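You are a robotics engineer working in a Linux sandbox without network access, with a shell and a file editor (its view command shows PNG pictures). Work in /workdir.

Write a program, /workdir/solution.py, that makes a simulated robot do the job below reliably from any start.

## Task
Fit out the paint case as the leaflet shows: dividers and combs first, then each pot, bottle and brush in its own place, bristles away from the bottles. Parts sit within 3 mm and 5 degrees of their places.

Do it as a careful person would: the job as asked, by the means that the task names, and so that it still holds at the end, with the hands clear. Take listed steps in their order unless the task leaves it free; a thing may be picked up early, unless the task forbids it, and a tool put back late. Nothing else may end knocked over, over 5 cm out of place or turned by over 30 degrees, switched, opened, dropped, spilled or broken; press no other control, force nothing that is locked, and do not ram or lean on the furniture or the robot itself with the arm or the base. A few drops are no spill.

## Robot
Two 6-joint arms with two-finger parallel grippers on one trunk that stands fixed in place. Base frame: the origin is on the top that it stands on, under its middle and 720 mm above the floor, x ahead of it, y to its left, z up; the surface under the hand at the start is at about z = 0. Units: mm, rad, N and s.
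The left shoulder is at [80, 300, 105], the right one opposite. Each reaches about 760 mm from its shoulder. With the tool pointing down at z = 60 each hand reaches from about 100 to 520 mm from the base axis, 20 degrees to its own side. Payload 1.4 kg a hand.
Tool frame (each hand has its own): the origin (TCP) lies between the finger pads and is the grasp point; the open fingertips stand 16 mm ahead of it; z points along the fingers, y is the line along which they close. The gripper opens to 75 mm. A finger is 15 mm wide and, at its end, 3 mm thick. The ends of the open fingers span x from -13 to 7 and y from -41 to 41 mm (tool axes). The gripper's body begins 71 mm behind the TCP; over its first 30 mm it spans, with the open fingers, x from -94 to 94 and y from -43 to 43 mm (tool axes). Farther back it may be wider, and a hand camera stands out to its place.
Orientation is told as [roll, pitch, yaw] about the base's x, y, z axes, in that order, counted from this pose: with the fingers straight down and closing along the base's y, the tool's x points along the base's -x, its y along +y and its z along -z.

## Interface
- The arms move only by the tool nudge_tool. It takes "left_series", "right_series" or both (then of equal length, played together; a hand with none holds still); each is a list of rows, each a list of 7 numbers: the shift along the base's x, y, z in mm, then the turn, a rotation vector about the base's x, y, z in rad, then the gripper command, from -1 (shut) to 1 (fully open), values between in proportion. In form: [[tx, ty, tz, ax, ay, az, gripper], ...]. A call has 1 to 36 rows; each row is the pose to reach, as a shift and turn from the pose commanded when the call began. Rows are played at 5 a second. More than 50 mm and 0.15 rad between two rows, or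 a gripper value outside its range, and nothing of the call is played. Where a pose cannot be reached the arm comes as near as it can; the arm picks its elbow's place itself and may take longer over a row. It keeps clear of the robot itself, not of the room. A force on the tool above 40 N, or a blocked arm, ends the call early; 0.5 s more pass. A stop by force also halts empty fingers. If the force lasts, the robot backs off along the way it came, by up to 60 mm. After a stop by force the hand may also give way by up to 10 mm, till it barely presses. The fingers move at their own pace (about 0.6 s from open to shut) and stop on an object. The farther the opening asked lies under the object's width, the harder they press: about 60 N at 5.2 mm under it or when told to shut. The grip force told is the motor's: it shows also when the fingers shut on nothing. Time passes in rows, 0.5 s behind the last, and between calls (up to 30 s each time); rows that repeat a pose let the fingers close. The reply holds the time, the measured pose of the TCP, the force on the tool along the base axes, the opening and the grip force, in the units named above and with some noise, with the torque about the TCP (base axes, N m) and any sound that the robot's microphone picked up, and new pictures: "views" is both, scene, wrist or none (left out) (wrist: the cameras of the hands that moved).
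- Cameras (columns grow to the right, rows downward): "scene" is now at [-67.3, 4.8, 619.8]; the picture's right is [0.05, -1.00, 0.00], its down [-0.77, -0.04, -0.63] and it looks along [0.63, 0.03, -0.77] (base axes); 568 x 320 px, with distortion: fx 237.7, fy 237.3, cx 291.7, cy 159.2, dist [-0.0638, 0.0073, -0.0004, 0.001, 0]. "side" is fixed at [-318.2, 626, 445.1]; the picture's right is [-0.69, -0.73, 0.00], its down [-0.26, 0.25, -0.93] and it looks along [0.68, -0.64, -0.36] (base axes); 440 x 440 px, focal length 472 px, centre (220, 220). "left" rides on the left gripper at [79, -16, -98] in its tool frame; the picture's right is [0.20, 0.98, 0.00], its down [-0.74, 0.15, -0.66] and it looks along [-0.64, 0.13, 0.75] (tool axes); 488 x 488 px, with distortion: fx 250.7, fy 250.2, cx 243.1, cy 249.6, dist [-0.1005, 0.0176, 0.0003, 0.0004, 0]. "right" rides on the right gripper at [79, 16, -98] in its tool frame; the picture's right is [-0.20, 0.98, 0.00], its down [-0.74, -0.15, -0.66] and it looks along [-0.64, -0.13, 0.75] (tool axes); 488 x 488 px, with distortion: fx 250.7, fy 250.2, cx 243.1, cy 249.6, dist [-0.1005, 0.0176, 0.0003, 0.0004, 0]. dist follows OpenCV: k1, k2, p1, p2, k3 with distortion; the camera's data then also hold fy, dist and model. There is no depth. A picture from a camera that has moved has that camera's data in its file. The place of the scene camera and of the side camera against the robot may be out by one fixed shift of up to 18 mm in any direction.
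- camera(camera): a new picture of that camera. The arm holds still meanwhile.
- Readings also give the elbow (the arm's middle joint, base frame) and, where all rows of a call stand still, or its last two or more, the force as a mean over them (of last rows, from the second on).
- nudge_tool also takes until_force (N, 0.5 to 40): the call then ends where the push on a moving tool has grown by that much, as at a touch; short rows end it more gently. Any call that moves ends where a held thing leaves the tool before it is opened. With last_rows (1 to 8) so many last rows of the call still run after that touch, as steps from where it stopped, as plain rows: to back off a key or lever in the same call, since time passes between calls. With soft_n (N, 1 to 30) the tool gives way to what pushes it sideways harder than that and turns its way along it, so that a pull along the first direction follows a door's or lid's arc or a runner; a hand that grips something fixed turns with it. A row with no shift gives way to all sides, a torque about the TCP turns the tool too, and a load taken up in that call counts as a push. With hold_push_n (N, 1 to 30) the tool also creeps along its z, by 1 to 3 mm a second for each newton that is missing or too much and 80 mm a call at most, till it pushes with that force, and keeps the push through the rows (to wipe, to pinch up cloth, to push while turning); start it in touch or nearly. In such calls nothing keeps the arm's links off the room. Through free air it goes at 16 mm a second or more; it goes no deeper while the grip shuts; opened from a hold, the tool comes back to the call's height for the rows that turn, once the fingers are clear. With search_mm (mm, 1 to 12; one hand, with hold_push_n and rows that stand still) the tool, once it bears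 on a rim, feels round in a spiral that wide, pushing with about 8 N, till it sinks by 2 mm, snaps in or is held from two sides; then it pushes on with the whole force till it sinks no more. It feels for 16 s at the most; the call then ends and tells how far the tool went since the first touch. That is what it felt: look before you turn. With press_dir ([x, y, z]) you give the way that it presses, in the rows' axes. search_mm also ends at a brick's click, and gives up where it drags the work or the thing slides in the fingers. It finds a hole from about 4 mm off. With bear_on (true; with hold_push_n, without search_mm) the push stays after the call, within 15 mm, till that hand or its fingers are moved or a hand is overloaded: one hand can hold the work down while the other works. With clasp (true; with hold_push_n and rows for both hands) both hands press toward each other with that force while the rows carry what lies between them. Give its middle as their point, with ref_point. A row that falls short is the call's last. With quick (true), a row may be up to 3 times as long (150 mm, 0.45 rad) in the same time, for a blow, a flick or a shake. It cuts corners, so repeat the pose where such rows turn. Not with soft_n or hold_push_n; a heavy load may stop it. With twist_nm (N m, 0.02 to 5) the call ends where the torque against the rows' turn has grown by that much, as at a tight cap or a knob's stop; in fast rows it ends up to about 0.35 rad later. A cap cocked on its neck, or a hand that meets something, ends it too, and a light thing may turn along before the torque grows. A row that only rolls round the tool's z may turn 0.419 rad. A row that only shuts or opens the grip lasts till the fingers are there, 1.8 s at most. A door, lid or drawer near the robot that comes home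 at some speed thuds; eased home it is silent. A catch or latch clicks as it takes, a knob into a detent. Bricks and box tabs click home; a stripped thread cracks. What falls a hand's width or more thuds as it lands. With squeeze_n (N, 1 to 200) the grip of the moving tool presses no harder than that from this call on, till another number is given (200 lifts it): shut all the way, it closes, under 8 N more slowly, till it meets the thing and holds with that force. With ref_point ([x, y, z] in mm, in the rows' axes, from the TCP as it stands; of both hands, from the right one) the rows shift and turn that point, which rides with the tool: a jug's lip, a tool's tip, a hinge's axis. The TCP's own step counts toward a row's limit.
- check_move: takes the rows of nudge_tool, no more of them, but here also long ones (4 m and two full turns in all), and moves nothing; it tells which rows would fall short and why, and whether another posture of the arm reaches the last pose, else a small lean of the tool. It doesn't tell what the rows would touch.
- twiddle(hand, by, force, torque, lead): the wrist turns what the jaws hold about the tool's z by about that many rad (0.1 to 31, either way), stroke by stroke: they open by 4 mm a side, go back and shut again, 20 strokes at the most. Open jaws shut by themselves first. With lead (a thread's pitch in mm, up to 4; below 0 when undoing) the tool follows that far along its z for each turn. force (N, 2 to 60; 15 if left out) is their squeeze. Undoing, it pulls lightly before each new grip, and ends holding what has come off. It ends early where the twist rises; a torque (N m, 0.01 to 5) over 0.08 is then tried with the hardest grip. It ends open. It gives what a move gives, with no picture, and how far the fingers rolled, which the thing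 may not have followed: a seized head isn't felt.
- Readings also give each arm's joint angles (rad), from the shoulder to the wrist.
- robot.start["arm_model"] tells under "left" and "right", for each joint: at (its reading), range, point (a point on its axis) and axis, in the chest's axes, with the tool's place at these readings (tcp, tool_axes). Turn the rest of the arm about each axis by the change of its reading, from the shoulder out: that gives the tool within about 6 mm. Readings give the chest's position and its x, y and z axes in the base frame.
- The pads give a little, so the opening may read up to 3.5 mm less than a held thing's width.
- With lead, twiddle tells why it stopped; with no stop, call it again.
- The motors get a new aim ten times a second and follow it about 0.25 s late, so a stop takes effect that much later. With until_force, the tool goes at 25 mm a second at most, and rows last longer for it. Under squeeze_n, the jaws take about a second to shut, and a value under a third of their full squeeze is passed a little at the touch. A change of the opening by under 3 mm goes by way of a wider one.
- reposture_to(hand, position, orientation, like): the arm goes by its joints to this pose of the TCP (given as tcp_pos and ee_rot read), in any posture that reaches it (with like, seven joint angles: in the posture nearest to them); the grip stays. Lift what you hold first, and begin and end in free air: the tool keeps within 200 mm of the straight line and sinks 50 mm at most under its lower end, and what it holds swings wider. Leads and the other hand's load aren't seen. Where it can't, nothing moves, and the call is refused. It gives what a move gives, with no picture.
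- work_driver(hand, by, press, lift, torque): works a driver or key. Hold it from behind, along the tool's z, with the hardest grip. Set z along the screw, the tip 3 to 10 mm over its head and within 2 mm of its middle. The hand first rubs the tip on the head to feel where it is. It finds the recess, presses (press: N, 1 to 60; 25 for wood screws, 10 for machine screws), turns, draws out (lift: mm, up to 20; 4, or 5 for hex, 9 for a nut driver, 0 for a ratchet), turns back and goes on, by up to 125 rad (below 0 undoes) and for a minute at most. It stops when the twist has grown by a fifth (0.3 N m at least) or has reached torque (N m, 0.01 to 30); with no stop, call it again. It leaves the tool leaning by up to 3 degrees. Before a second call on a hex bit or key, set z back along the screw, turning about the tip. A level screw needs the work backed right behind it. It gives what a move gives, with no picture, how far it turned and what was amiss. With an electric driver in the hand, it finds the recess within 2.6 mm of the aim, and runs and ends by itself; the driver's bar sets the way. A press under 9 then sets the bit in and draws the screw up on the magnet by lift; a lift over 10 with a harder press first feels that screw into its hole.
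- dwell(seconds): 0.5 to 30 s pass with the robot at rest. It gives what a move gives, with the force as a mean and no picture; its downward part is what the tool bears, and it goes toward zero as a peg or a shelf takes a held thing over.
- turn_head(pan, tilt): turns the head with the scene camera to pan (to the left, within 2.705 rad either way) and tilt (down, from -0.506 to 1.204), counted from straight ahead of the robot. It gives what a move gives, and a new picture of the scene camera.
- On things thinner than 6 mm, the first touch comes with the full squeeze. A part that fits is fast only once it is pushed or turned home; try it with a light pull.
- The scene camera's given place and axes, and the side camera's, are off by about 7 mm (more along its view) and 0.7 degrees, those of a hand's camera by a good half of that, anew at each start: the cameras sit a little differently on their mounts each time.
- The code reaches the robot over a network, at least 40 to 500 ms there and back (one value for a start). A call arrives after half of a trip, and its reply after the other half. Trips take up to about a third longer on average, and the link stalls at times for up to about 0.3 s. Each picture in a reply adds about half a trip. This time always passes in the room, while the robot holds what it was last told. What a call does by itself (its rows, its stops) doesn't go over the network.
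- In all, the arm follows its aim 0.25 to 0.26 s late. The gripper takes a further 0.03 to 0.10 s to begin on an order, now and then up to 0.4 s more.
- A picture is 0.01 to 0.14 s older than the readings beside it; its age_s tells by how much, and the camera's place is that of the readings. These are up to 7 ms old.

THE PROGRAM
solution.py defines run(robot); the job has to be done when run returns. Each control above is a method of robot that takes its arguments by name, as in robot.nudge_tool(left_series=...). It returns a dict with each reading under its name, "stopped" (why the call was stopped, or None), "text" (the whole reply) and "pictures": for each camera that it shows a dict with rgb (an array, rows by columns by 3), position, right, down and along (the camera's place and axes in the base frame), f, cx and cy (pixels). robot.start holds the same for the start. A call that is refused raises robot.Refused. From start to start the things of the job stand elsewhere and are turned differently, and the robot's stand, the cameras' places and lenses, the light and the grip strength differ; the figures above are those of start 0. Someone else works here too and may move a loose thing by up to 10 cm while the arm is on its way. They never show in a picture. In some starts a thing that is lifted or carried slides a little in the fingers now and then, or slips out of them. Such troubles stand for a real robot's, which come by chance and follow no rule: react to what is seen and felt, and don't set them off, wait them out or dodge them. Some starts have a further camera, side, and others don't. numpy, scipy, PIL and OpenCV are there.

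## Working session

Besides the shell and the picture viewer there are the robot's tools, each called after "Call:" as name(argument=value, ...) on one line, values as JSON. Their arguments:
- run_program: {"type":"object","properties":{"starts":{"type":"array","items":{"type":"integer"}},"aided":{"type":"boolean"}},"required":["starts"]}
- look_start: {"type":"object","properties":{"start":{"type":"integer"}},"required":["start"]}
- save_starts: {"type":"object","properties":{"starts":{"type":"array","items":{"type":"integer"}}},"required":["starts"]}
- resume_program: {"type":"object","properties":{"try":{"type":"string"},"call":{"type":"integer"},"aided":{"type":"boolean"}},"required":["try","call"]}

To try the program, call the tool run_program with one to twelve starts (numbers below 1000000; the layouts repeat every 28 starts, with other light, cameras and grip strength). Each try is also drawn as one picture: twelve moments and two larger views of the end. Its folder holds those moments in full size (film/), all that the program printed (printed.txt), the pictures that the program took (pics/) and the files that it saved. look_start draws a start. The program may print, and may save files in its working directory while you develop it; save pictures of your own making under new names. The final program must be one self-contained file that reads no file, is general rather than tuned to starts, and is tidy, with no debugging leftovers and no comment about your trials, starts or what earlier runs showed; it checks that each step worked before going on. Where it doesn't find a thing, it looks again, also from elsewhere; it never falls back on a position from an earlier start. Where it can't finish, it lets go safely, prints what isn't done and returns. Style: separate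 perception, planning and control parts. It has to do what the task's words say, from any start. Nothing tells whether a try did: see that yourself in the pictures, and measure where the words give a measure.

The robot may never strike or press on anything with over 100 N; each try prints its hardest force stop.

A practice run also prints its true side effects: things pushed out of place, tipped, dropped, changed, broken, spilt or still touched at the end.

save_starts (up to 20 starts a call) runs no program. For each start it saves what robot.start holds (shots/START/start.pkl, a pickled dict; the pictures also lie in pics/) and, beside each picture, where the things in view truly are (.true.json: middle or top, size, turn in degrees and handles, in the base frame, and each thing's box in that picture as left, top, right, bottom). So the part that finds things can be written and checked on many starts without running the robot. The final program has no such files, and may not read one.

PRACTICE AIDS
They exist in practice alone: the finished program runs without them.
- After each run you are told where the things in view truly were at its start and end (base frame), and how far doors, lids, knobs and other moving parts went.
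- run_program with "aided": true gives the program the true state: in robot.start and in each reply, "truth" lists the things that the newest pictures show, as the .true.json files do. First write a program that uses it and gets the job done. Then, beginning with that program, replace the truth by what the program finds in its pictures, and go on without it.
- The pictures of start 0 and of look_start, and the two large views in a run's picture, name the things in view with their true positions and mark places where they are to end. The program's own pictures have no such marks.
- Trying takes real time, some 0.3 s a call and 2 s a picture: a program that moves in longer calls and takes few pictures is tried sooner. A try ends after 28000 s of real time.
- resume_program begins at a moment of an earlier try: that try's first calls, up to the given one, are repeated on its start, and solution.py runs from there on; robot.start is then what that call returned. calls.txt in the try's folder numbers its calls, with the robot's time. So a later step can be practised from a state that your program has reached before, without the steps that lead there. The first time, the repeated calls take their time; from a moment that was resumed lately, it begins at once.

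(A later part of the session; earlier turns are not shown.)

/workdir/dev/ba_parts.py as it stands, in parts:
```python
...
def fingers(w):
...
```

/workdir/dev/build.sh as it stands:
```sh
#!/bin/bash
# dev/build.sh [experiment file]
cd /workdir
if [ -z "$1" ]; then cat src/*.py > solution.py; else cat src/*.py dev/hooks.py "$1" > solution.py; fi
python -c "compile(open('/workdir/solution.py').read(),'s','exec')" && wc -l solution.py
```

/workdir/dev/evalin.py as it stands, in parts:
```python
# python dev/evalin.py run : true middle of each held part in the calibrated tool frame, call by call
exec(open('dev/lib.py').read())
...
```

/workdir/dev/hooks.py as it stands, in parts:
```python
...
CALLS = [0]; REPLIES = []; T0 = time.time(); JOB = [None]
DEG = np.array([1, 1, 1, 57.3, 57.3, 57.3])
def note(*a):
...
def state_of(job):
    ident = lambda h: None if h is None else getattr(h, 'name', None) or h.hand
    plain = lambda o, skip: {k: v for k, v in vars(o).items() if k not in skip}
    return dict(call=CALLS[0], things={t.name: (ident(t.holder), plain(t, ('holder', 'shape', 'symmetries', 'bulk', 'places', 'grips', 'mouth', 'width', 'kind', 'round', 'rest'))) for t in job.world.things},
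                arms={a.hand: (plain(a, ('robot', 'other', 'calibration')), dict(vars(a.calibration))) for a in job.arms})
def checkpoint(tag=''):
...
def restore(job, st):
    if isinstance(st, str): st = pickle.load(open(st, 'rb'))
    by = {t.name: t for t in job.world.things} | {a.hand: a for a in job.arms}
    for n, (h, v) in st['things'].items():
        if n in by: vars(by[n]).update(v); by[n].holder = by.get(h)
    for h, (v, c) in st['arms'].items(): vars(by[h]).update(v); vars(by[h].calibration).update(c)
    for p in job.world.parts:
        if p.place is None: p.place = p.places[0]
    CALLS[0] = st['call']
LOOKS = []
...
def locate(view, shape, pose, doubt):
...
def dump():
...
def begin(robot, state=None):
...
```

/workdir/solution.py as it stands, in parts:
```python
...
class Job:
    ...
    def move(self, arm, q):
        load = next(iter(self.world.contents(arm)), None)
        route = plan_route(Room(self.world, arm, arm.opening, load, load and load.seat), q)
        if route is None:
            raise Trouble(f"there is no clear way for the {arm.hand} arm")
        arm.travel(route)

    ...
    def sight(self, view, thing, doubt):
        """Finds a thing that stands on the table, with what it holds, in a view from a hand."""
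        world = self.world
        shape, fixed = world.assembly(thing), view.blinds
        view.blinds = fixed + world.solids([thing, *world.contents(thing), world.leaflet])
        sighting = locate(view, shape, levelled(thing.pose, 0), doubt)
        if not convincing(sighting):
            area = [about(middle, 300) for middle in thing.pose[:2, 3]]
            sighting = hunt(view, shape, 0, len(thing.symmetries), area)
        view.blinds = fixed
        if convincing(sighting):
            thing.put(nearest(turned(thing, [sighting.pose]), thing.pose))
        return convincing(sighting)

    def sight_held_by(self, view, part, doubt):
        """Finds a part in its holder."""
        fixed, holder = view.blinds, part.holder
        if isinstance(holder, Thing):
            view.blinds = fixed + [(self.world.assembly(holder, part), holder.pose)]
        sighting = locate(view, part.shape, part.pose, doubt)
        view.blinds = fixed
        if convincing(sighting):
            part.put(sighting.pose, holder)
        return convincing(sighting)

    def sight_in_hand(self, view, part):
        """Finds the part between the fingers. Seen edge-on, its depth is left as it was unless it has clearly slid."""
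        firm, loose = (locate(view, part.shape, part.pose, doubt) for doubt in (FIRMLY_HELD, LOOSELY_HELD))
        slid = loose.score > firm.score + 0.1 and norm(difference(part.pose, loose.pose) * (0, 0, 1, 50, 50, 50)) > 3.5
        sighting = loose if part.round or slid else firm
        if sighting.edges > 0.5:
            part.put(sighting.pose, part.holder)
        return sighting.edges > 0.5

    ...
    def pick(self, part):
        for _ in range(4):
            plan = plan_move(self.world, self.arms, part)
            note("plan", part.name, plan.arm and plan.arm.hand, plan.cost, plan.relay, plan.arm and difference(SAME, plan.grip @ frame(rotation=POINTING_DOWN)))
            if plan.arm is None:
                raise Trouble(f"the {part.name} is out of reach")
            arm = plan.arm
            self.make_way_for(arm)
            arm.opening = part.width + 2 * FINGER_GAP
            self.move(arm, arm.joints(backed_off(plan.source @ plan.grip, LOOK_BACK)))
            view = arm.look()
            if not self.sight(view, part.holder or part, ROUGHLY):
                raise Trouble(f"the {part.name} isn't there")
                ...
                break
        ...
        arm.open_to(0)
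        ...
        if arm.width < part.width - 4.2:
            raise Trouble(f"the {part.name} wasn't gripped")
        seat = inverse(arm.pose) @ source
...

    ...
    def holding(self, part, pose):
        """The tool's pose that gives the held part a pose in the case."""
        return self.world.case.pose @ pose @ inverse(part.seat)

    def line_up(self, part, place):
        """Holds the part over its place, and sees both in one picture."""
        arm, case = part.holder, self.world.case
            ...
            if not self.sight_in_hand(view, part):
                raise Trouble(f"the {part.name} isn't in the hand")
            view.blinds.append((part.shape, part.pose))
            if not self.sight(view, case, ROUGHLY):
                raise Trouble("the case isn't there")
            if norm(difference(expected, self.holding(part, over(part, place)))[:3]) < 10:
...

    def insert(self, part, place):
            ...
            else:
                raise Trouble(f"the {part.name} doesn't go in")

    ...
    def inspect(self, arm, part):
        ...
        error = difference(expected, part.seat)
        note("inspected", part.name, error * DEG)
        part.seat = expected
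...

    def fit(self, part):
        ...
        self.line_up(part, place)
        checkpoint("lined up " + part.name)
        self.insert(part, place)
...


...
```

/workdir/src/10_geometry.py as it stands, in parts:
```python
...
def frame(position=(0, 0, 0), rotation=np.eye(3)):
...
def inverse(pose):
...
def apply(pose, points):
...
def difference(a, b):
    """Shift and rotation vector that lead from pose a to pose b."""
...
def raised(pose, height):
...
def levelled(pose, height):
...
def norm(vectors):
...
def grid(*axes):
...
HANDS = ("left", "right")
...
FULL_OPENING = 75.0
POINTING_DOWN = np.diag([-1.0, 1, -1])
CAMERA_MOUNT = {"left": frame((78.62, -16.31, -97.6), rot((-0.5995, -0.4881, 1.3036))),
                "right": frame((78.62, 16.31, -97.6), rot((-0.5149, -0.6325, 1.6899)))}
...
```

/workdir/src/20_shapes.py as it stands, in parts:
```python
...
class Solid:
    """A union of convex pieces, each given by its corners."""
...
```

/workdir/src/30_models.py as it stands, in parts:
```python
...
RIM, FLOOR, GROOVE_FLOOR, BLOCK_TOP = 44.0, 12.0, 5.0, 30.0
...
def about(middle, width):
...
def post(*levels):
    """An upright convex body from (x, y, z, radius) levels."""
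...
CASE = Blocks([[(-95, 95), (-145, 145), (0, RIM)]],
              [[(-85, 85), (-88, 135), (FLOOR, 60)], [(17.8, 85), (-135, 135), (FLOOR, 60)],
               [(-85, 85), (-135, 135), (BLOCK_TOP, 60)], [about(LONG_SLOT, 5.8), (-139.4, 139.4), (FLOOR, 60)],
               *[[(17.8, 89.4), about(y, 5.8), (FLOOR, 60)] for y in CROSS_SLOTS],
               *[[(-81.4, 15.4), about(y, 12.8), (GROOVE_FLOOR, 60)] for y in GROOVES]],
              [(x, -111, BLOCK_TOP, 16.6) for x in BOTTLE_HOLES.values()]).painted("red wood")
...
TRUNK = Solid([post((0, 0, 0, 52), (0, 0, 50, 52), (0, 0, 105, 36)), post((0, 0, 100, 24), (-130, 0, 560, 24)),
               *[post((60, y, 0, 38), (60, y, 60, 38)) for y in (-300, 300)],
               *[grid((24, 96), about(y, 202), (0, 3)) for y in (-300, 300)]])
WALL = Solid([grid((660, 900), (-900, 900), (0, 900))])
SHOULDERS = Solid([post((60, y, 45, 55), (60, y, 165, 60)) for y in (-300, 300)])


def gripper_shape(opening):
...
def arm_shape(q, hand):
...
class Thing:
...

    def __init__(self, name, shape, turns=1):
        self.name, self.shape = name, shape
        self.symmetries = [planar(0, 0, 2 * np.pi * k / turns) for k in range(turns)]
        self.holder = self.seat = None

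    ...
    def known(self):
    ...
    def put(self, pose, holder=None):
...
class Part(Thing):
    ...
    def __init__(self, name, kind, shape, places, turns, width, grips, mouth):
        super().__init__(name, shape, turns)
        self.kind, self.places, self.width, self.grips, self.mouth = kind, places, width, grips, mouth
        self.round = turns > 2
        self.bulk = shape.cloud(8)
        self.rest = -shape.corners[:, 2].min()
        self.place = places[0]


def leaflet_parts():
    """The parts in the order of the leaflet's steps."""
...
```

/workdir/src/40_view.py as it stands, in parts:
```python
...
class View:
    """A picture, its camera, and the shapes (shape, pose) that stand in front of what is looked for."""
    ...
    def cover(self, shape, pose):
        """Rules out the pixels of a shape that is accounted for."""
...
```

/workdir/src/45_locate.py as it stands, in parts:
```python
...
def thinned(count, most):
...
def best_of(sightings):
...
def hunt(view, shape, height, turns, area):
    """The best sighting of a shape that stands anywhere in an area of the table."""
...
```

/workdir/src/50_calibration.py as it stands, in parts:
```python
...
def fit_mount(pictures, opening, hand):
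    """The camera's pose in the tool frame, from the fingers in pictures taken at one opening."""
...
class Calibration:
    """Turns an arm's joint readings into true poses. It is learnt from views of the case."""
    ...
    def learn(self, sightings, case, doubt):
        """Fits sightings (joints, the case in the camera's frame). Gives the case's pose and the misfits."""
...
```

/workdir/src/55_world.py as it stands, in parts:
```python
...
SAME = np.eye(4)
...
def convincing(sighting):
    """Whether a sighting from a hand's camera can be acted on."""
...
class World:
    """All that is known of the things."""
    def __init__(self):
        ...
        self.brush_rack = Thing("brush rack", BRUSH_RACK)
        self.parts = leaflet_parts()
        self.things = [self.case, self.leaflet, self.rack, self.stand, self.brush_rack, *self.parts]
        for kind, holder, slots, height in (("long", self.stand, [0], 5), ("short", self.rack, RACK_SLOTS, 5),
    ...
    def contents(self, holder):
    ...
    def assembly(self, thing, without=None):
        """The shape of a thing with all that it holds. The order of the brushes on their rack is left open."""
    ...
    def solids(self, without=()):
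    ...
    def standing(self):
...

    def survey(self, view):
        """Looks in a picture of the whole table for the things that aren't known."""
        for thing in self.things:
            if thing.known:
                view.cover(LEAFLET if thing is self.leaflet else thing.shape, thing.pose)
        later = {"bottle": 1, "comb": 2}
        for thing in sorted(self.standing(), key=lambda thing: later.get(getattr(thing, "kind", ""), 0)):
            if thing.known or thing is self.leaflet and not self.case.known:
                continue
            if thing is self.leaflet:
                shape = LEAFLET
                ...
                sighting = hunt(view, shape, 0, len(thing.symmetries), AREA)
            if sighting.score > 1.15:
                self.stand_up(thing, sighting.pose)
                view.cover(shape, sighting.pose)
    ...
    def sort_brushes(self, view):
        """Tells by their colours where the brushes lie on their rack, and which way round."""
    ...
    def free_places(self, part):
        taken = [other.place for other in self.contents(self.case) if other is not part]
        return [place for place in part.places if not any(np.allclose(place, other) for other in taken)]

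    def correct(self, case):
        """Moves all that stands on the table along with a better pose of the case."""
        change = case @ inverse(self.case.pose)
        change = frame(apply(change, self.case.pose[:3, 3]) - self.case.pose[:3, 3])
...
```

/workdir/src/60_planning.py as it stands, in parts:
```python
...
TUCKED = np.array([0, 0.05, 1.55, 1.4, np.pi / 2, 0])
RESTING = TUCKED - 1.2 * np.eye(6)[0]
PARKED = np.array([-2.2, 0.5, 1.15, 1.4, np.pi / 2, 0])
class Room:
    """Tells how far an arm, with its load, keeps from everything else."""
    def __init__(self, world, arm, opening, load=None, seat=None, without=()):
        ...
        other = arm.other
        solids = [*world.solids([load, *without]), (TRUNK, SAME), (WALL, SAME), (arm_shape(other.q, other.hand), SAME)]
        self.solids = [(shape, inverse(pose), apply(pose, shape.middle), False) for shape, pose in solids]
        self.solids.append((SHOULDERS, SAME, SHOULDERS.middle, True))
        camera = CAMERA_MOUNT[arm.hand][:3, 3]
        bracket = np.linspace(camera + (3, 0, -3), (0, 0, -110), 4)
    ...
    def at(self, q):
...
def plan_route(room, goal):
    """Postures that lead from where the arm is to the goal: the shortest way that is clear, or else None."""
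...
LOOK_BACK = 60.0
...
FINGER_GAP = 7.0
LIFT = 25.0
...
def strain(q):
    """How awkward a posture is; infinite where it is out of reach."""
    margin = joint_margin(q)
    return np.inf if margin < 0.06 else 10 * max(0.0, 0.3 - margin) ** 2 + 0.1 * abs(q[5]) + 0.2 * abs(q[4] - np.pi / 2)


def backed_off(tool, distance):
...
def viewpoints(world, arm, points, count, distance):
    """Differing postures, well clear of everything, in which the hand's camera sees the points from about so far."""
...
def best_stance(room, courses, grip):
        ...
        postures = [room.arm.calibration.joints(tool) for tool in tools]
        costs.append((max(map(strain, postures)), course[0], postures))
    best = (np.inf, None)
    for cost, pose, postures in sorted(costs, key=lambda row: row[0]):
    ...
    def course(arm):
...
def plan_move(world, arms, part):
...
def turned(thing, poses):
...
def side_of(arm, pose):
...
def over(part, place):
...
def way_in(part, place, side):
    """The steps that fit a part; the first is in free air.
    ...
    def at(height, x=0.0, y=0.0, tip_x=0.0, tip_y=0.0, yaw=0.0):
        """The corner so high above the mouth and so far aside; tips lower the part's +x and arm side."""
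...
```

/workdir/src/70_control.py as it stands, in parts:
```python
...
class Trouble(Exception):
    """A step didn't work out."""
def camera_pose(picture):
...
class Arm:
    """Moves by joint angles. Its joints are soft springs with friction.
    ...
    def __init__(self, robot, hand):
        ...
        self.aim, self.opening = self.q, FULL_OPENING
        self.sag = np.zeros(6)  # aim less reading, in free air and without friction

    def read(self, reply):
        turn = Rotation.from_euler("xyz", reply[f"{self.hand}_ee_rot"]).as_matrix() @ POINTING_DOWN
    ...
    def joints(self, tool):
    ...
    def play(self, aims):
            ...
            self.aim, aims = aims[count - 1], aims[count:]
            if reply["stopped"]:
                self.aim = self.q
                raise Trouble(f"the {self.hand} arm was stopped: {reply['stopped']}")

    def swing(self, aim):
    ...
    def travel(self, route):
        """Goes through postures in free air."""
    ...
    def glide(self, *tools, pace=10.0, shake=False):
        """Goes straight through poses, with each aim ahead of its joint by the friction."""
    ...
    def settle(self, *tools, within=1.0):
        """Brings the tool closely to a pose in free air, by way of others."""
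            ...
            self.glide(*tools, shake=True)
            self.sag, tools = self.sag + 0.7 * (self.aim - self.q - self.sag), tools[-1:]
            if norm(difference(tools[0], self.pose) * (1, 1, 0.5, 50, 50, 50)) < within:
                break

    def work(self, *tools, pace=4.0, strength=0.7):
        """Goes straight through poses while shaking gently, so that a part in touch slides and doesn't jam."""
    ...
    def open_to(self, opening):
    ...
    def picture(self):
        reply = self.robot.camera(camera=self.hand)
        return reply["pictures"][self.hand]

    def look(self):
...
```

```bash
cd /workdir && cp -r src src_bak1 && python - <<'E'
def sub(p,a,b):
    s=open(p).read(); assert s.count(a)==1,(p,a,s.count(a)); open(p,'w').write(s.replace(a,b))
# room: the robot keeps a margin round itself
sub('src/60_planning.py','''        solids = [*world.solids([load, *without]), (TRUNK, SAME), (WALL, SAME), (arm_shape(other.q, other.hand), SAME)]
        self.solids = [(shape, inverse(pose), apply(pose, shape.middle), False) for shape, pose in solids]
        self.solids.append((SHOULDERS, SAME, SHOULDERS.middle, True))
''','''        solids = [*world.solids([load, *without]), (TRUNK, SAME), (WALL, SAME), (SHOULDER[arm.hand], SAME),
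                  (SHOULDER_ROOM[other.hand], SAME), (arm_shape(other.q, other.hand), SAME)]
        self.solids = [(shape, inverse(pose), apply(pose, shape.middle), shape is SHOULDER[arm.hand])
                       for shape, pose in solids]
''')
sub('src/30_models.py','''SHOULDERS = Solid([post((60, y, 45, 55), (60, y, 165, 60)) for y in (-300, 300)])
''','''SHOULDER, SHOULDER_ROOM = ({hand: Solid([post((60, y, 45, 55 + gap), (60, y, 165 + gap, 60 + gap))])
                            for hand, y in zip(HANDS, (300, -300))} for gap in (0, 22))
''')
sub('src/60_planning.py','''    return np.inf if margin < 0.06 else 10 * max(0.0, 0.3 - margin) ** 2 + 0.1 * abs(q[5]) + 0.2 * abs(q[4] - np.pi / 2)
''','''    if margin < 0.06:
        return np.inf
    return 10 * max(0.0, 0.3 - margin) ** 2 + 0.1 * abs(q[5]) + 0.2 * abs(q[4] - np.pi / 2) + 2 * max(0.0, q[0] - 1.2)
''')
sub('src/60_planning.py','''        costs.append((max(map(strain, postures)), course[0], postures))
''','''        cost = max(map(strain, postures))
        if cost < np.inf:
            costs.append((cost + sum(norm(postures[1] - snag) < 0.25 for snag in room.arm.snags), course[0], postures))
''')
sub('src/70_control.py','''            if reply["stopped"]:
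                self.aim = self.q
                raise Trouble(f"the {self.hand} arm was stopped: {reply['stopped']}")
''','''            if reply["stopped"] or "out of reach" in reply["text"]:
                self.aim = self.q + self.sag
                raise Trouble(f"the {self.hand} arm was stopped: {reply['stopped'] or 'out of reach'}")
''')
sub('src/70_control.py','''            self.aim = self.q
            raise Trouble(f"the {self.hand} arm fell short")
''','''            self.aim = self.q + self.sag
            raise Trouble(f"the {self.hand} arm fell short")
''')
sub('src/70_control.py','''        self.sag = np.zeros(6)  # aim less reading, in free air and without friction
''','''        self.sag = np.zeros(6)  # aim less reading, in free air and without friction
        self.snags = []  # postures in which something went wrong
''')
sub('src/70_control.py','''            self.sag, tools = self.sag + 0.7 * (self.aim - self.q - self.sag), tools[-1:]
            if norm(difference(tools[0], self.pose) * (1, 1, 0.5, 50, 50, 50)) < within:
                break
''','''            tools, miss = tools[-1:], norm(difference(tools[-1], self.pose) * (1, 1, 0.5, 50, 50, 50))
            if miss > 10:
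                raise Trouble(f"something is in the {self.hand} hand's way")
            self.sag = self.sag + 0.7 * (self.aim - self.q - self.sag)
            if miss < within:
                break
''')
sub('src/55_world.py','''        taken = [other.place for other in self.contents(self.case) if other is not part]
        return [place for place in part.places if not any(np.allclose(place, other) for other in taken)]
''','''        taken = [other.place for other in self.contents(self.case) if other is not part]
        return [place for place in part.places if all(norm((place - other)[:3, 3]) > 1 for other in taken)]

    def missing(self):
        return [thing for thing in self.standing() if not thing.known]
''')
sub('src/55_world.py','''        self.parts = leaflet_parts()
''','''        self.parts, self.decoys = leaflet_parts(), []
''')
sub('src/55_world.py','''    def survey(self, view):
        """Looks in a picture of the whole table for the things that aren't known."""
        for thing in self.things:
''','''    def survey(self, view, close=False):
        """Looks for the things that aren't known, in a picture from the head or a close one from a hand."""
        for shape, pose in () if close else self.decoys:
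            view.cover(shape, pose)
        for thing in self.things:
''')
sub('src/55_world.py','''        for thing in sorted(self.standing(), key=lambda thing: later.get(getattr(thing, "kind", ""), 0)):
            if thing.known or thing is self.leaflet and not self.case.known:
                continue
''','''        for thing in sorted(self.missing(), key=lambda thing: later.get(thing.kind, 0)):
            if thing is self.leaflet and not self.case.known:
                continue
''')
sub('src/55_world.py','''            if sighting.score > 1.15:
''','''            if sighting.edges > 0.7 and sighting.score > 1.45 if close else sighting.score > 1.15:
                note("found", thing.name, sighting.pose[:3, 3], sighting.edges, sighting.score)
''')
sub('src/30_models.py','''    def __init__(self, name, shape, turns=1):
        self.name, self.shape = name, shape
''','''    def __init__(self, name, shape, turns=1, kind=""):
        self.name, self.shape, self.kind = name, shape, kind
''')
sub('src/30_models.py','''        super().__init__(name, shape, turns)
        self.kind, self.places, self.width, self.grips, self.mouth = kind, places, width, grips, mouth
''','''        super().__init__(name, shape, turns, kind)
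        self.places, self.width, self.grips, self.mouth = places, width, grips, mouth
''')
sub('src/30_models.py','''        self.place = places[0]
''','''        self.place, self.fitted = places[0], False
''')
E
cat > src/80_job.py <<'E'


# =============================================================================
# The job
# =============================================================================

ROUGHLY = (10, 10, 3, 0.01, 0.01, 0.08)
NEARLY = (4, 4, 3, 0.012, 0.012, 0.02)
FIRMLY_HELD = (2.5, 0.3, 0.03, 0.003, 0.0003, 0.006)
LOOSELY_HELD = (4, 0.3, 4, 0.005, 0.06, 0.006)
IN_PLACE = (2, 2, 3, 0.03, 0.03, 0.02)
IN_SLOT = (2.5, 1, 1, 0.03, 0.01, 0.02)
ATTEMPTS = 4


def nearest(poses, pose):
    return min(poses, key=lambda other: norm(difference(other, pose) * (1, 1, 1, 100, 100, 100)))


class Job:
    def __init__(self, robot):
        self.robot, self.world = robot, World()
        self.arms = [Arm(robot, hand) for hand in HANDS]
        self.arms[0].other, self.arms[1].other = self.arms[::-1]
        self.overseen = set()

    # ---- getting about

    def load_of(self, arm):
        return next(iter(self.world.contents(arm)), None)

    def move(self, arm, q):
        load = self.load_of(arm)
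        route = plan_route(Room(self.world, arm, arm.opening, load, load and load.seat), q)
        if route is None:
            raise Trouble(f"there is no clear way for the {arm.hand} arm")
        arm.travel(route)

    def make_way_for(self, arm):
        if arm.other.q[0] > RESTING[0] + 0.1:
            self.move(arm.other, RESTING)

    def withdraw(self, arm):
        """Takes a hand, with what it still holds, up and out of the work."""
        load = self.load_of(arm)
        if load and arm.width < load.width - 3.6:
            load.holder = load.seat = load = None
        if load:
            height = RIM + 15 - apply(load.pose, load.bulk)[:, 2].min()
            if height > 0:
                arm.work(raised(arm.pose, height), pace=6)
        elif arm.pose[2, 3] < 100:
            arm.open_to(max(arm.opening, arm.width + 10))
            arm.glide(backed_off(arm.pose, LOOK_BACK))

    # ---- getting to know the table and the arms

    def survey(self):
        """Looks for the missing things with the head's camera, with the arms out of its sight."""
        for arm in self.arms:
            if self.world.case.known:
                self.move(arm, PARKED)
            else:
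                arm.travel([np.r_[q, TUCKED[1:]] for q in (arm.q[0], -1.6)] + [PARKED])
        for pan, tilt in ((0, 1.0), (0.5, 0.95), (-0.5, 0.95)):
            if self.world.missing():
                picture = self.robot.turn_head(pan=pan, tilt=tilt)["pictures"]["scene"]
                view = View(picture, camera_pose(picture))
                for shape in (TRUNK, *(arm_shape(arm.q, arm.hand) for arm in self.arms)):
                    view.cover(shape, SAME)
                self.world.survey(view)

    def views_of(self, points, count, distance=220):
        """Views of some points from well above, from a free hand."""
        arms = [arm for arm in self.arms if not self.load_of(arm)]
        arm = min(arms, key=lambda arm: abs(norm(points.mean(0) - arm.base) - 300))
        self.make_way_for(arm)
        arm.opening = FULL_OPENING
        for q in viewpoints(self.world, arm, points, count, distance):
            self.move(arm, q)
            yield arm.look()

    def sweep(self):
        """Looks for the missing things with the hands' cameras, patch by patch."""
        for y in (100, 300, 500, 700, -100, -300, -500):
            for x in (170, 400):
                if self.world.missing():
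                    for view in self.views_of(grid(*(np.linspace(*about(middle, 200), 4) for middle in (x, y)), [10]), 1):
                        self.world.survey(view, close=True)

    def calibrate(self, arm, doubt):
        world, case = self.world, self.world.case
        self.make_way_for(arm)
        for _ in range(3):
            shots, sightings = [], []
            for q in viewpoints(world, arm, apply(case.pose, CASE.edge_points[::20]), 6, 230):
                self.move(arm, q)
                shots.append((arm.q, arm.picture()))
            arm.calibration.mount = mount = fit_mount([picture for _, picture in shots], FULL_OPENING, arm.hand)
            for q, picture in shots:
                tool = arm.calibration.tool(q)
                view = View(picture, tool @ mount, [(gripper_shape(FULL_OPENING), tool)])
                sighting = locate(view, CASE, case.pose, (20, 20, 15, 0.05, 0.05, 0.05))
                if sighting.edges > 0.7:
                    sightings.append((q, inverse(view.pose) @ sighting.pose))
            if len(sightings) >= 4:
                pose, misfits = arm.calibration.learn(sightings, case.pose, doubt)
                note("calibrated", arm.hand, len(sightings), misfits, arm.calibration.offsets * 57, difference(case.pose, pose)[[0, 1, 5]])
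                if misfits.max() < 5:
                    return world.correct(pose)
            arm.calibration, doubt = Calibration(arm.hand), (15, 15, 0.02)
            case.seat = None
            self.survey()
            if not case.known:
                break
        raise Trouble(f"the {arm.hand} hand's camera doesn't find the case")

    def prepare(self):
        self.survey()
        if not self.world.case.known:
            self.sweep()
        if not self.world.case.known:
            raise Trouble("the case is nowhere to be seen")
        first, second = self.arms if self.world.case.pose[1, 3] > 0 else self.arms[::-1]
        self.calibrate(second, (15, 15, 0.02))
        self.calibrate(first, (2, 2, 0.005))
        self.sweep()

    # ---- looking

    def sight(self, view, thing, doubt, widely=False):
        """Finds a thing that stands on the table, with what it holds, in a view from a hand."""
        world = self.world
        shape, fixed = world.assembly(thing), view.blinds
        twins = [other for other in world.parts if other.shape is thing.shape and other is not thing and other.known]
        view.blinds = fixed + world.solids([thing, *world.contents(thing), world.leaflet])
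        sighting = locate(view, shape, levelled(thing.pose, 0), doubt)
        if widely or not convincing(sighting):
            for twin in twins:
                view.cover(twin.shape, twin.pose)
            area = [about(middle, 300) for middle in thing.pose[:2, 3]]
            sighting = best_of([sighting, hunt(view, shape, 0, len(thing.symmetries), area)])
        view.blinds = fixed
        if convincing(sighting):
            thing.put(nearest(turned(thing, [sighting.pose]), thing.pose))
        return convincing(sighting)

    def sight_held_by(self, view, part, doubt):
        """Finds a part in its holder."""
        fixed, holder = view.blinds, part.holder
        view.blinds = fixed + [(self.world.assembly(holder, part), holder.pose)]
        sighting = locate(view, part.shape, part.pose, doubt)
        view.blinds = fixed
        if convincing(sighting):
            part.put(sighting.pose, holder)
        return convincing(sighting)

    def sight_in_hand(self, view, part):
        """Finds the part between the fingers. Seen edge-on, its depth is left as it was unless it has clearly slid."""
        firm, loose = (locate(view, part.shape, part.pose, doubt) for doubt in (FIRMLY_HELD, LOOSELY_HELD))
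        slid = loose.score > firm.score + 0.1 and norm(difference(part.pose, loose.pose) * (0, 0, 1, 50, 50, 50)) > 3.5
        sighting = loose if part.round or slid else firm
        if sighting.edges > 0.5:
            part.put(sighting.pose, part.holder)
        return sighting.edges > 0.5

    def look_over(self, thing):
        """Looks from well above for a thing near where it was."""
        corners = np.vstack(self.world.assembly(thing).corner_sets)
        for view in self.views_of(apply(thing.pose, corners[thinned(len(corners), 40)]), 3):
            if self.sight(view, thing, ROUGHLY, widely=True):
                if thing is self.world.brush_rack:
                    self.world.sort_brushes(view)
                self.overseen.add(thing)
                return True
        return False

    def find(self, thing):
        """Looks for a thing near where it was, and then all over the table."""
        if thing.known and self.look_over(thing):
            return
        if thing.known:
            self.world.decoys.append((self.world.assembly(thing), thing.pose))
        thing.seat = None
        self.survey()
        self.sweep()
        if not (thing.known and self.look_over(thing)):
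            raise Trouble(f"the {thing.name} is nowhere to be seen")

    # ---- picking up

    def face(self, part):
        """Brings a hand before the part and sees it from there. Gives the plan for its move."""
        world = self.world
        for _ in range(4):
            base = part.holder or part
            if not base.known or base in (world.rack, world.brush_rack) and base not in self.overseen:
                self.find(base)
            plan = plan_move(world, self.arms, part)
            note("plan", part.name, plan.arm and plan.arm.hand, plan.cost, plan.relay, plan.arm and difference(SAME, plan.grip @ frame(rotation=POINTING_DOWN)))
            if plan.arm is None:
                raise Trouble(f"the {part.name} is out of reach")
            arm = plan.arm
            self.make_way_for(arm)
            arm.opening = part.width + 2 * FINGER_GAP
            self.move(arm, arm.joints(backed_off(plan.source @ plan.grip, LOOK_BACK)))
            view = arm.look()
            if not self.sight(view, base, ROUGHLY):
                self.find(base)
            elif part.holder and not self.sight_held_by(view, part, IN_SLOT):
                part.holder = part.seat = None
            else:
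                source = nearest(turned(part, [part.pose]), plan.source)
                if norm(difference(source, plan.source) * (1, 1, 1, 50, 50, 50)) < 14:
                    return plan._replace(source=source)
        raise Trouble(f"the {part.name} can't be made out")

    def pick(self, part):
        plan = self.face(part)
        arm, tool = plan.arm, plan.source @ plan.grip
        arm.settle(backed_off(tool, 45), tool, within=2.0)
        note("at grip", difference(tool, arm.pose) * DEG)
        arm.open_to(0)
        note("width", arm.width, difference(tool, arm.pose) * DEG)
        if not -3.6 < arm.width - part.width < 2:
            raise Trouble(f"the {part.name} wasn't gripped")
        seat = inverse(arm.pose) @ plan.source
        part.holder, part.seat = arm, frame(seat[:3, 3] - (apply(seat, plan.grip[:3, 3]) @ Y) * Y, plan.grip[:3, :3].T)
        arm.glide(raised(arm.pose, LIFT))
        return plan

    def let_go(self, part, pose, holder):
        arm = part.holder
        arm.open_to(part.width + 2 * 5)
        part.put(pose, holder)
        arm.glide(backed_off(arm.pose, LOOK_BACK), pace=12)

    def set_down(self, part, pose):
        """Stands a held part on the table."""
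        arm = part.holder
        self.move(arm, arm.joints(raised(pose @ inverse(part.seat), LIFT)))
        self.sight_in_hand(arm.look(), part)
        tool = pose @ inverse(part.seat)
        arm.settle(raised(tool, 8), within=3)
        for depth in (3, 7):
            arm.work(raised(tool, -depth))
            note("  down", difference(tool, arm.pose) * DEG)
            if arm.pose[2, 3] > tool[2, 3] - depth + 2:
                break
        self.let_go(part, levelled(part.pose, part.rest), None)

    # ---- fitting

    def holding(self, part, pose):
        """The tool's pose that gives the held part a pose in the case."""
        return self.world.case.pose @ pose @ inverse(part.seat)

    def line_up(self, part):
        """Holds the part over its place, and sees both in one picture."""
        arm, case = part.holder, self.world.case
        for _ in range(3):
            expected = self.holding(part, over(part, part.place))
            self.move(arm, arm.joints(expected))
            view = arm.look()
            if not self.sight_in_hand(view, part):
                raise Trouble(f"the {part.name} isn't in the hand")
            view.blinds.append((part.shape, part.pose))
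            if not self.sight(view, case, ROUGHLY):
                raise Trouble("the case isn't there")
            if norm(difference(expected, self.holding(part, over(part, part.place)))[:3]) < 10:
                return

    def insert(self, part):
        arm, case = part.holder, self.world.case
        first, *steps = way_in(part, part.place, side_of(arm, case.pose @ part.place))
        arm.settle(self.holding(part, raised(first.poses[0], 10)), self.holding(part, first.poses[0]), within=1.3)
        note("  over", apply(inverse(case.pose) @ part.pose, first.mark) - apply(first.poses[0], first.mark))
        for step in steps:
            goal = step.poses[-1]
            for poses in (step.poses, *([shift @ goal] for shift in step.shifts)):
                arm.work(*(self.holding(part, pose) for pose in poses))
                miss = apply(inverse(case.pose) @ part.pose, step.mark) - apply(goal, step.mark)
                note("  step", [s is step for s in steps].index(True), miss, "slack", step.slack, difference(case.pose @ goal, part.pose)[3:] * 57)
                if miss[2] < step.slack:
                    break
            else:
                raise Trouble(f"the {part.name} doesn't go in")

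    def inspect(self, arm, part):
        """Looks at a fitted part from aside, and notes whether it sits in its place."""
        world, case = self.world, self.world.case
        room, aside = Room(world, arm, arm.opening), np.sign(CAMERA_MOUNT[arm.hand][1, 3])
        for shift in (45 * aside, -75 * aside):
            q = arm.calibration.joints(arm.pose @ frame((0, shift, -10)))
            if strain(q) < np.inf and room.at(q) > 12:
                self.move(arm, q)
                break
        view = arm.look()
        if not self.sight(view, case, NEARLY) or not self.sight_held_by(view, part, IN_PLACE):
            note("inspected", part.name, "unseen")
            part.fitted = True
            return
        error = difference(part.place, part.seat)
        note("inspected", part.name, error * DEG)
        if norm(error[:3]) > 2.6:
            raise Trouble(f"the {part.name} isn't in its place")
        part.seat, part.fitted = part.place, True

    def attempt(self, part):
        """One try at fitting a part, from wherever it is."""
        world = self.world
        while part.holder not in self.arms:
            part.place = nearest(world.free_places(part), part.place) if part.holder is world.case else world.free_places(part)[0]
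            plan = self.pick(part)
            if plan.relay:
                self.set_down(part, plan.target)
            else:
                part.place = nearest(turned(part, [part.place]), inverse(world.case.pose) @ plan.target)
        arm = part.holder
        self.line_up(part)
        checkpoint("lined up " + part.name)
        self.insert(part)
        self.let_go(part, world.case.pose @ part.place, world.case)
        self.inspect(arm, part)

    def fit(self, part):
        for count in range(ATTEMPTS):
            try:
                for arm in self.arms if count else ():
                    arm.snags.append(arm.q)
                    self.withdraw(arm)
                self.attempt(part)
                break
            except Trouble as trouble:
                print(f"{part.name}: {trouble}")
                note("TROUBLE", part.name, trouble)
        for arm in self.arms:
            arm.snags.clear()
E
sed -i "s/'kind', 'round', 'rest'/'kind', 'round', 'rest'/; s/    CALLS\[0\] = st\['call'\]/    CALLS[0] = st['call']; job.overseen = {by[n] for n in st.get('overseen', ())}/; s/    return dict(call=CALLS\[0\], /    return dict(call=CALLS[0], overseen=[t.name for t in job.overseen], /" dev/hooks.py
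cat > dev/e1.py <<'E'
def run(robot):
    job = begin(robot, '018_start0/state_174.pkl')
    w = job.world
    for p in w.parts[6:8]: p.seat[2, 3] = 5; p.place[2, 3] = 5
    for p in w.parts[8:]: p.place = p.places[0]
    try:
        for part in w.parts[13:]:
            job.fit(part); checkpoint('done ' + part.name)
            if not part.fitted: break
    except Exception: traceback.print_exc()
    dump(); print('calls', CALLS[0], 'wall %.0f' % (time.time() - T0))
E
dev/build.sh dev/e1.py
```

```text
1852 solution.py
```

Call:
resume_program(try="018_start0", call=174, aided=true)

```text
start 0: the program ran to its end; ended at 536 s after 73 calls; force stops 0; side effects: pb oil is still touched; picture: runs/021_start0/film.png
truly, at the start (base frame, mm): wooden paint case middle [383.0, 7.0, 22.0], turned -88.0 degrees; long divider middle [189.0, 43.0, 20.0], turned -93.0 degrees; short divider middle [426.0, 330.0, 20.0], turned -84.0 degrees; short divider middle [430.0, 294.0, 20.0], turned -84.0 degrees; short divider middle [434.0, 258.0, 20.0], turned -84.0 degrees; short divider middle [438.0, 222.0, 20.0], turned -84.0 degrees; short divider middle [443.0, 187.0, 20.0], turned -84.0 degrees; brush comb middle [111.0, 72.0, 15.0], turned -2.0 degrees; brush comb middle [112.0, -105.0, 15.0], turned 3.0 degrees; red paint pot middle [178.0, -274.0, 28.0], turned -89.0 degrees; orange paint pot middle [167.0, -374.0, 28.0], turned 99.0 degrees; yellow paint pot middle [239.0, -142.0, 28.0], turned 76.0 degrees; green paint pot middle [427.0, -404.0, 28.0], turned 171.0 degrees; blue paint pot middle [126.0, -194.0, 28.0], turned 4.0 degrees; purple paint pot middle [345.0, -276.0, 28.0], turned -94.0 degrees; oil bottle middle [436.0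, -216.0, 37.0], turned 24.0 degrees
truly, at the end (base frame, mm): wooden paint case middle [383.0, 7.0, 22.0], turned -88.0 degrees; long divider middle [420.0, 9.0, 27.0], turned -88.0 degrees; short divider middle [436.0, 99.0, 27.0], turned -88.0 degrees; short divider middle [437.0, 54.0, 27.0], turned -88.0 degrees; short divider middle [439.0, 9.0, 27.0], turned -88.0 degrees; short divider middle [440.0, -36.0, 27.0], turned -88.0 degrees; short divider middle [441.0, -81.0, 27.0], turned -88.0 degrees; brush comb middle [352.0, -29.0, 20.0], turned 92.0 degrees; brush comb middle [348.0, 66.0, 20.0], turned 92.0 degrees; red paint pot middle [178.0, -274.0, 28.0], turned -89.0 degrees; orange paint pot middle [167.0, -374.0, 28.0], turned 99.0 degrees; yellow paint pot middle [239.0, -142.0, 28.0], turned 76.0 degrees; green paint pot middle [427.0, -404.0, 28.0], turned 171.0 degrees; blue paint pot middle [126.0, -194.0, 28.0], turned 4.0 degrees; purple paint pot middle [448.0, -104.0, 40.0], turned -62.0 degrees; oil bottle middle [334.0, -104.0, 66.0], turned 56.0 degrees
oil bottle: the oil bottle doesn't go in
oil bottle: the oil bottle doesn't go in
oil bottle: the oil bottle doesn't go in
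oil bottle: the oil bottle doesn't go in
calls 247 wall 316
```

```bash
cd /workdir; cat runs/021*/log.txt | cut -c1-190
```

```text
174 plan purple pot right 0.11 False [ 0.   0.  56.   0.  -0.3  0. ]
177   locate ['purple pot'] e0.98 c0.60 s1.93 sh0.91 [-1.5  -2.08 -2.4  -0.13  0.18 -0.04] 0.6s
178 at grip [-0.11 -0.25  0.01  0.08 -0.14  0.08]
179 width 34.60 [-0.21  0.04  0.11  0.08 -0.14  0.14]
182   locate ['purple pot'] e0.68 c0.51 s1.32 sh0.93 [ 0.71 -0.12  0.    0.04  0.   -0.  ] 0.4s
182   locate ['purple pot'] e0.77 c0.50 s1.37 sh0.93 [-0.42 -0.21  0.67  0.02  0.55 -0.  ] 0.3s
182   locate ['case'] e0.90 c0.89 s1.80 sh0.69 [ 0.64  0.09 -1.6  -0.1  -0.08  0.35] 0.9s
182 checkpoint lined up purple pot wall 32
183   over [-0.14 -0.9  -0.66]
184   step 0 [-0.43  0.61 -0.15] slack 3.00 [ 0.03  0.19 -0.01]
185   step 1 [0.21 0.79 1.29] slack 4.50 [ 0.17 -0.13  0.08]
189   locate ['case'] e0.90 c0.75 s1.79 sh0.88 [ 0.3   0.18 -0.42 -0.15 -0.13 -0.06] 1.0s
189   locate ['purple pot'] e0.86 c0.61 s1.43 sh0.69 [-1.17  0.47 -1.49  0.43  1.82  0.01] 0.3s
189 inspected purple pot [-1.25 -0.18 -1.49 -0.53  1.79  0.01]
189 checkpoint done purple pot wall 58
189 plan brown bottle right 0.10 False [ 0.    0.   50.    0.   -0.15  0.  ]
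191   locate ['brown bottle'] e0.96 c0.58 s1.90 sh1.00 [-3.94 -4.02 -1.7  -0.39  0.34 -0.52] 0.6s
192 at grip [ 1.28  0.28  0.54 -0.   -0.41 -0.16]
193 width 30.80 [ 1.38  0.66  0.64  0.   -0.41 -0.04]
196   locate ['brown bottle'] e0.80 c0.53 s1.29 sh0.91 [ 1.75 -0.15  0.    0.02  0.    0.  ] 0.4s
196   locate ['brown bottle'] e0.86 c0.52 s1.32 sh0.92 [ 1.13 -0.21  0.54 -0.06 -0.11 -0.  ] 0.3s
196   locate ['case'] e0.92 c0.72 s1.60 sh0.57 [-1.44  0.75 -1.03  0.   -0.04  0.16] 1.1s
196 checkpoint lined up brown bottle wall 83
197   over [-0.62  0.86 -1.2 ]
198   step 0 [1.97 0.6  1.26] slack 3.00 [ 0.02 -0.6   0.05]
199   step 1 [1.64 1.54 1.77] slack 4.50 [ 0.32 -0.51  0.13]
203   locate ['case'] e0.90 c0.75 s1.72 sh0.84 [ 1.12 -0.47  0.06 -0.15 -0.11 -0.05] 0.8s
203   locate ['brown bottle'] e0.93 c0.56 s1.33 sh0.68 [ 1.27 -0.53 -0.84 -0.03  0.34 -0.  ] 0.2s
203 inspected brown bottle [ 1.09  0.84 -0.84 -0.31  0.14 -0.  ]
203 checkpoint done brown bottle wall 110
203 plan oil bottle right 0.35 False [ 0.    0.   50.    0.   -0.45  0.  ]
205   locate ['oil bottle'] e0.91 c0.57 s1.74 sh1.00 [ 1.06 -3.54 -2.49 -0.13 -0.28 -0.01] 0.4s
206 at grip [ 0.98 -0.72  1.22 -0.26 -0.24 -0.03]
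207 width 30.60 [ 1.08 -0.92  1.32 -0.26 -0.24 -0.15]
210   locate ['oil bottle'] e0.54 c0.58 s1.12 sh0.95 [ 1.5  -0.17 -0.    0.01 -0.    0.  ] 0.3s
210   locate ['oil bottle'] e0.87 c0.58 s1.42 sh0.96 [-1.37 -0.27  3.74 -0.17 -3.08 -0.01] 0.2s
210   locate ['case'] e0.91 c0.72 s1.52 sh0.64 [ 0.59  0.51 -0.51 -0.09 -0.15 -0.14] 0.8s
210 checkpoint lined up oil bottle wall 136
212   over [-0.97  0.89  0.15]
213   step 0 [ 0.19 -0.74  0.5 ] slack 3.00 [-0.15 -0.15  0.04]
214   step 1 [0.87 0.06 4.98] slack 4.50 [ 0.42 -0.18 -0.28]
214 TROUBLE oil bottle the oil bottle doesn't go in
217   locate ['oil bottle'] e0.77 c0.57 s1.39 sh0.96 [-0.37 -0.09  0.   -0.02  0.   -0.  ] 0.2s
217   locate ['oil bottle'] e0.79 c0.56 s1.40 sh0.96 [-0.36 -0.13 -0.19 -0.05  0.47  0.  ] 0.2s
217   locate ['case'] e0.91 c0.73 s1.50 sh0.61 [-0.07 -0.48 -0.25 -0.1  -0.13 -0.04] 0.8s
217 checkpoint lined up oil bottle wall 173
219   over [-1.01  0.04 -0.51]
220   step 0 [0.4  0.   0.85] slack 3.00 [-0.    0.01  0.06]
221   step 1 [0.5  1.03 4.51] slack 4.50 [ 0.38 -0.16 -0.28]
221 TROUBLE oil bottle the oil bottle doesn't go in
224   locate ['oil bottle'] e0.85 c0.56 s1.42 sh0.96 [ 0.04 -0.03  0.   -0.01  0.    0.  ] 0.2s
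224   locate ['oil bottle'] e0.86 c0.57 s1.43 sh0.96 [-0.06 -0.03  0.19 -0.05 -0.27 -0.  ] 0.2s
224   locate ['case'] e0.91 c0.71 s1.46 sh0.61 [ 0.37 -0.36 -0.41 -0.16 -0.15 -0.01] 0.8s
224 checkpoint lined up oil bottle wall 209
225   over [-0.31 -1.12  0.02]
226   step 0 [4.09 2.27 7.7 ] slack 3.00 [ 0.67 -1.32 -0.09]
227   step 0 [6.23 1.7  8.44] slack 3.00 [ 0.63 -1.2  -0.07]
228   step 0 [5.51 2.91 7.92] slack 3.00 [ 0.8  -1.95 -0.02]
229   step 0 [5.56 3.22 8.03] slack 3.00 [ 0.57 -1.78 -0.13]
230   step 0 [6.43 1.67 7.94] slack 3.00 [ 1.13 -1.76 -0.13]
231   step 0 [7.76 1.88 8.21] slack 3.00 [ 0.69 -1.23  0.1 ]
232   step 0 [5.25 3.01 7.65] slack 3.00 [ 0.77 -2.41 -0.21]
233   step 0 [5.53 3.23 8.25] slack 3.00 [-0.06 -1.72 -0.19]
234   step 0 [6.52 1.13 7.7 ] slack 3.00 [ 1.34 -1.78  0.09]
234 TROUBLE oil bottle the oil bottle doesn't go in
237   locate ['oil bottle'] e0.83 c0.57 s1.41 sh0.96 [ 0.05  0.03 -0.    0.01 -0.    0.  ] 0.3s
237   locate ['oil bottle'] e0.67 c0.63 s1.34 sh0.97 [-1.41  0.11  2.63  0.05  1.39 -0.  ] 0.2s
237   locate ['case'] e0.91 c0.71 s1.47 sh0.61 [ 1.02 -1.04 -0.16 -0.03 -0.14 -0.28] 0.8s
237 checkpoint lined up oil bottle wall 281
238   over [0.74 0.99 0.24]
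239   step 0 [4.77 2.09 9.82] slack 3.00 [ 0.86 -1.83  0.02]
240   step 0 [ 5.38  2.04 10.07] slack 3.00 [ 0.89 -1.2  -0.05]
241   step 0 [4.98 2.44 9.96] slack 3.00 [ 0.97 -1.95 -0.21]
242   step 0 [5.14 2.78 9.89] slack 3.00 [ 0.61 -1.77 -0.15]
243   step 0 [6.17 1.51 9.74] slack 3.00 [ 1.18 -1.91 -0.13]
244   step 0 [ 7.72  1.64 10.1 ] slack 3.00 [ 1.03 -1.3  -0.05]
245   step 0 [6.2  3.16 9.34] slack 3.00 [ 1.05 -2.74 -0.3 ]
246   step 0 [ 6.49  3.65 10.02] slack 3.00 [ 0.15 -2.12 -0.33]
247   step 0 [7.51 1.47 9.61] slack 3.00 [ 1.58 -2.07  0.2 ]
247 TROUBLE oil bottle the oil bottle doesn't go in
247 checkpoint done oil bottle wall 316
```

```bash
cd /workdir && export OMP_NUM_THREADS=1 OPENBLAS_NUM_THREADS=1; python dev/evalin.py 021 | grep -A15 "^oil" | head -48; python dev/show.py 021 2.4 3 205:140:220:200 210:140:190:200 224:140:190:200 237:140:190:200 196:140:190:200 203:140:220:200
```

```text
oil bottle right seat est [8.51 0.11 7.69]
   203 in tool [  80.01 -145.97   79.58] [436.0, -216.0, 37.0] 0 cam 41.1
   204 in tool [12.61 -0.61 74.2 ] [436.0, -216.0, 37.0] 0  45.4
   205 in tool [12.61 -0.61 74.2 ] [436.0, -216.0, 37.0] 0 cam 45.4
   206 in tool [8.68 4.18 8.76] [436.0, -216.0, 37.0] 0  45.4
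   207 in tool [9.48 1.49 8.51] [436.0, -219.0, 37.0] 0  30.6
   208 in tool [9.73 2.4  9.26] [434.0, -219.0, 59.0] 1  30.6
   209 in tool [9.83 1.35 9.5 ] [328.0, -106.0, 101.0] 0  30.6
   210 in tool [9.83 1.35 9.5 ] [328.0, -106.0, 101.0] 0 cam 30.6
   211 in tool [9.99 1.83 9.46] [325.0, -105.0, 67.0] 4  30.6
   212 in tool [9.4  1.48 9.44] [326.0, -103.0, 69.0] 4  30.6
   213 in tool [9.05 1.71 9.76] [326.0, -104.0, 58.0] 3  30.6
   214 in tool [9.17 1.37 9.09] [330.0, -104.0, 50.0] 3  30.6
   215 in tool [9.88 1.99 9.48] [329.0, -105.0, 93.0] 3  30.6
   216 in tool [9.67 1.43 9.59] [329.0, -105.0, 93.0] 4  30.6
oil bottle right seat est [8.64 0.01 7.85]
   210 in tool [9.83 1.35 9.5 ] [328.0, -106.0, 101.0] 0 cam 30.6
   211 in tool [9.99 1.83 9.46] [325.0, -105.0, 67.0] 4  30.6
   212 in tool [9.4  1.48 9.44] [326.0, -103.0, 69.0] 4  30.6
   213 in tool [9.05 1.71 9.76] [326.0, -104.0, 58.0] 3  30.6
   214 in tool [9.17 1.37 9.09] [330.0, -104.0, 50.0] 3  30.6
   215 in tool [9.88 1.99 9.48] [329.0, -105.0, 93.0] 3  30.6
   216 in tool [9.67 1.43 9.59] [329.0, -105.0, 93.0] 4  30.6
   217 in tool [9.67 1.43 9.59] [329.0, -105.0, 93.0] 4 cam 30.6
   218 in tool [9.51 1.37 9.5 ] [328.0, -105.0, 69.0] 4  30.6
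   219 in tool [9.22 1.29 9.35] [326.0, -104.0, 69.0] 4  30.6
   220 in tool [9.28 1.55 9.45] [326.0, -104.0, 59.0] 3  30.6
   221 in tool [9.28 0.52 9.04] [330.0, -104.0, 50.0] 3  30.6
   222 in tool [10.04  1.77  9.51] [329.0, -104.0, 94.0] 3  30.6
   223 in tool [9.6  1.12 9.61] [329.0, -104.0, 94.0] 3  30.6
oil bottle right seat est [8.78 0.02 7.58]
   217 in tool [9.67 1.43 9.59] [329.0, -105.0, 93.0] 4 cam 30.6
   218 in tool [9.51 1.37 9.5 ] [328.0, -105.0, 69.0] 4  30.6
   219 in tool [9.22 1.29 9.35] [326.0, -104.0, 69.0] 4  30.6
   220 in tool [9.28 1.55 9.45] [326.0, -104.0, 59.0] 3  30.6
   221 in tool [9.28 0.52 9.04] [330.0, -104.0, 50.0] 3  30.6
   222 in tool [10.04  1.77  9.51] [329.0, -104.0, 94.0] 3  30.6
   223 in tool [9.6  1.12 9.61] [329.0, -104.0, 94.0] 3  30.6
   224 in tool [9.6  1.12 9.61] [329.0, -104.0, 94.0] 3 cam 30.6
   225 in tool [9.37 1.9  9.48] [327.0, -105.0, 69.0] 4  30.6
   226 in tool [9.36 0.41 9.37] [330.0, -103.0, 66.0] 4  30.6
   227 in tool [10.11  1.66  9.7 ] [331.0, -103.0, 66.0] 4  30.6
   228 in tool [ 9.94 -0.    9.5 ] [331.0, -103.0, 66.0] 4  30.6
   229 in tool [9.68 0.5  9.67] [331.0, -102.0, 66.0] 4  30.6
   230 in tool [9.61 1.77 9.53] [331.0, -103.0, 66.0] 4  30.6
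oil bottle right seat est [8.23 0.11 4.96]
   230 in tool [9.61 1.77 9.53] [331.0, -103.0, 66.0] 4  30.6
   231 in tool [8.74 1.74 9.04] [333.0, -102.0, 67.0] 4  30.6
```

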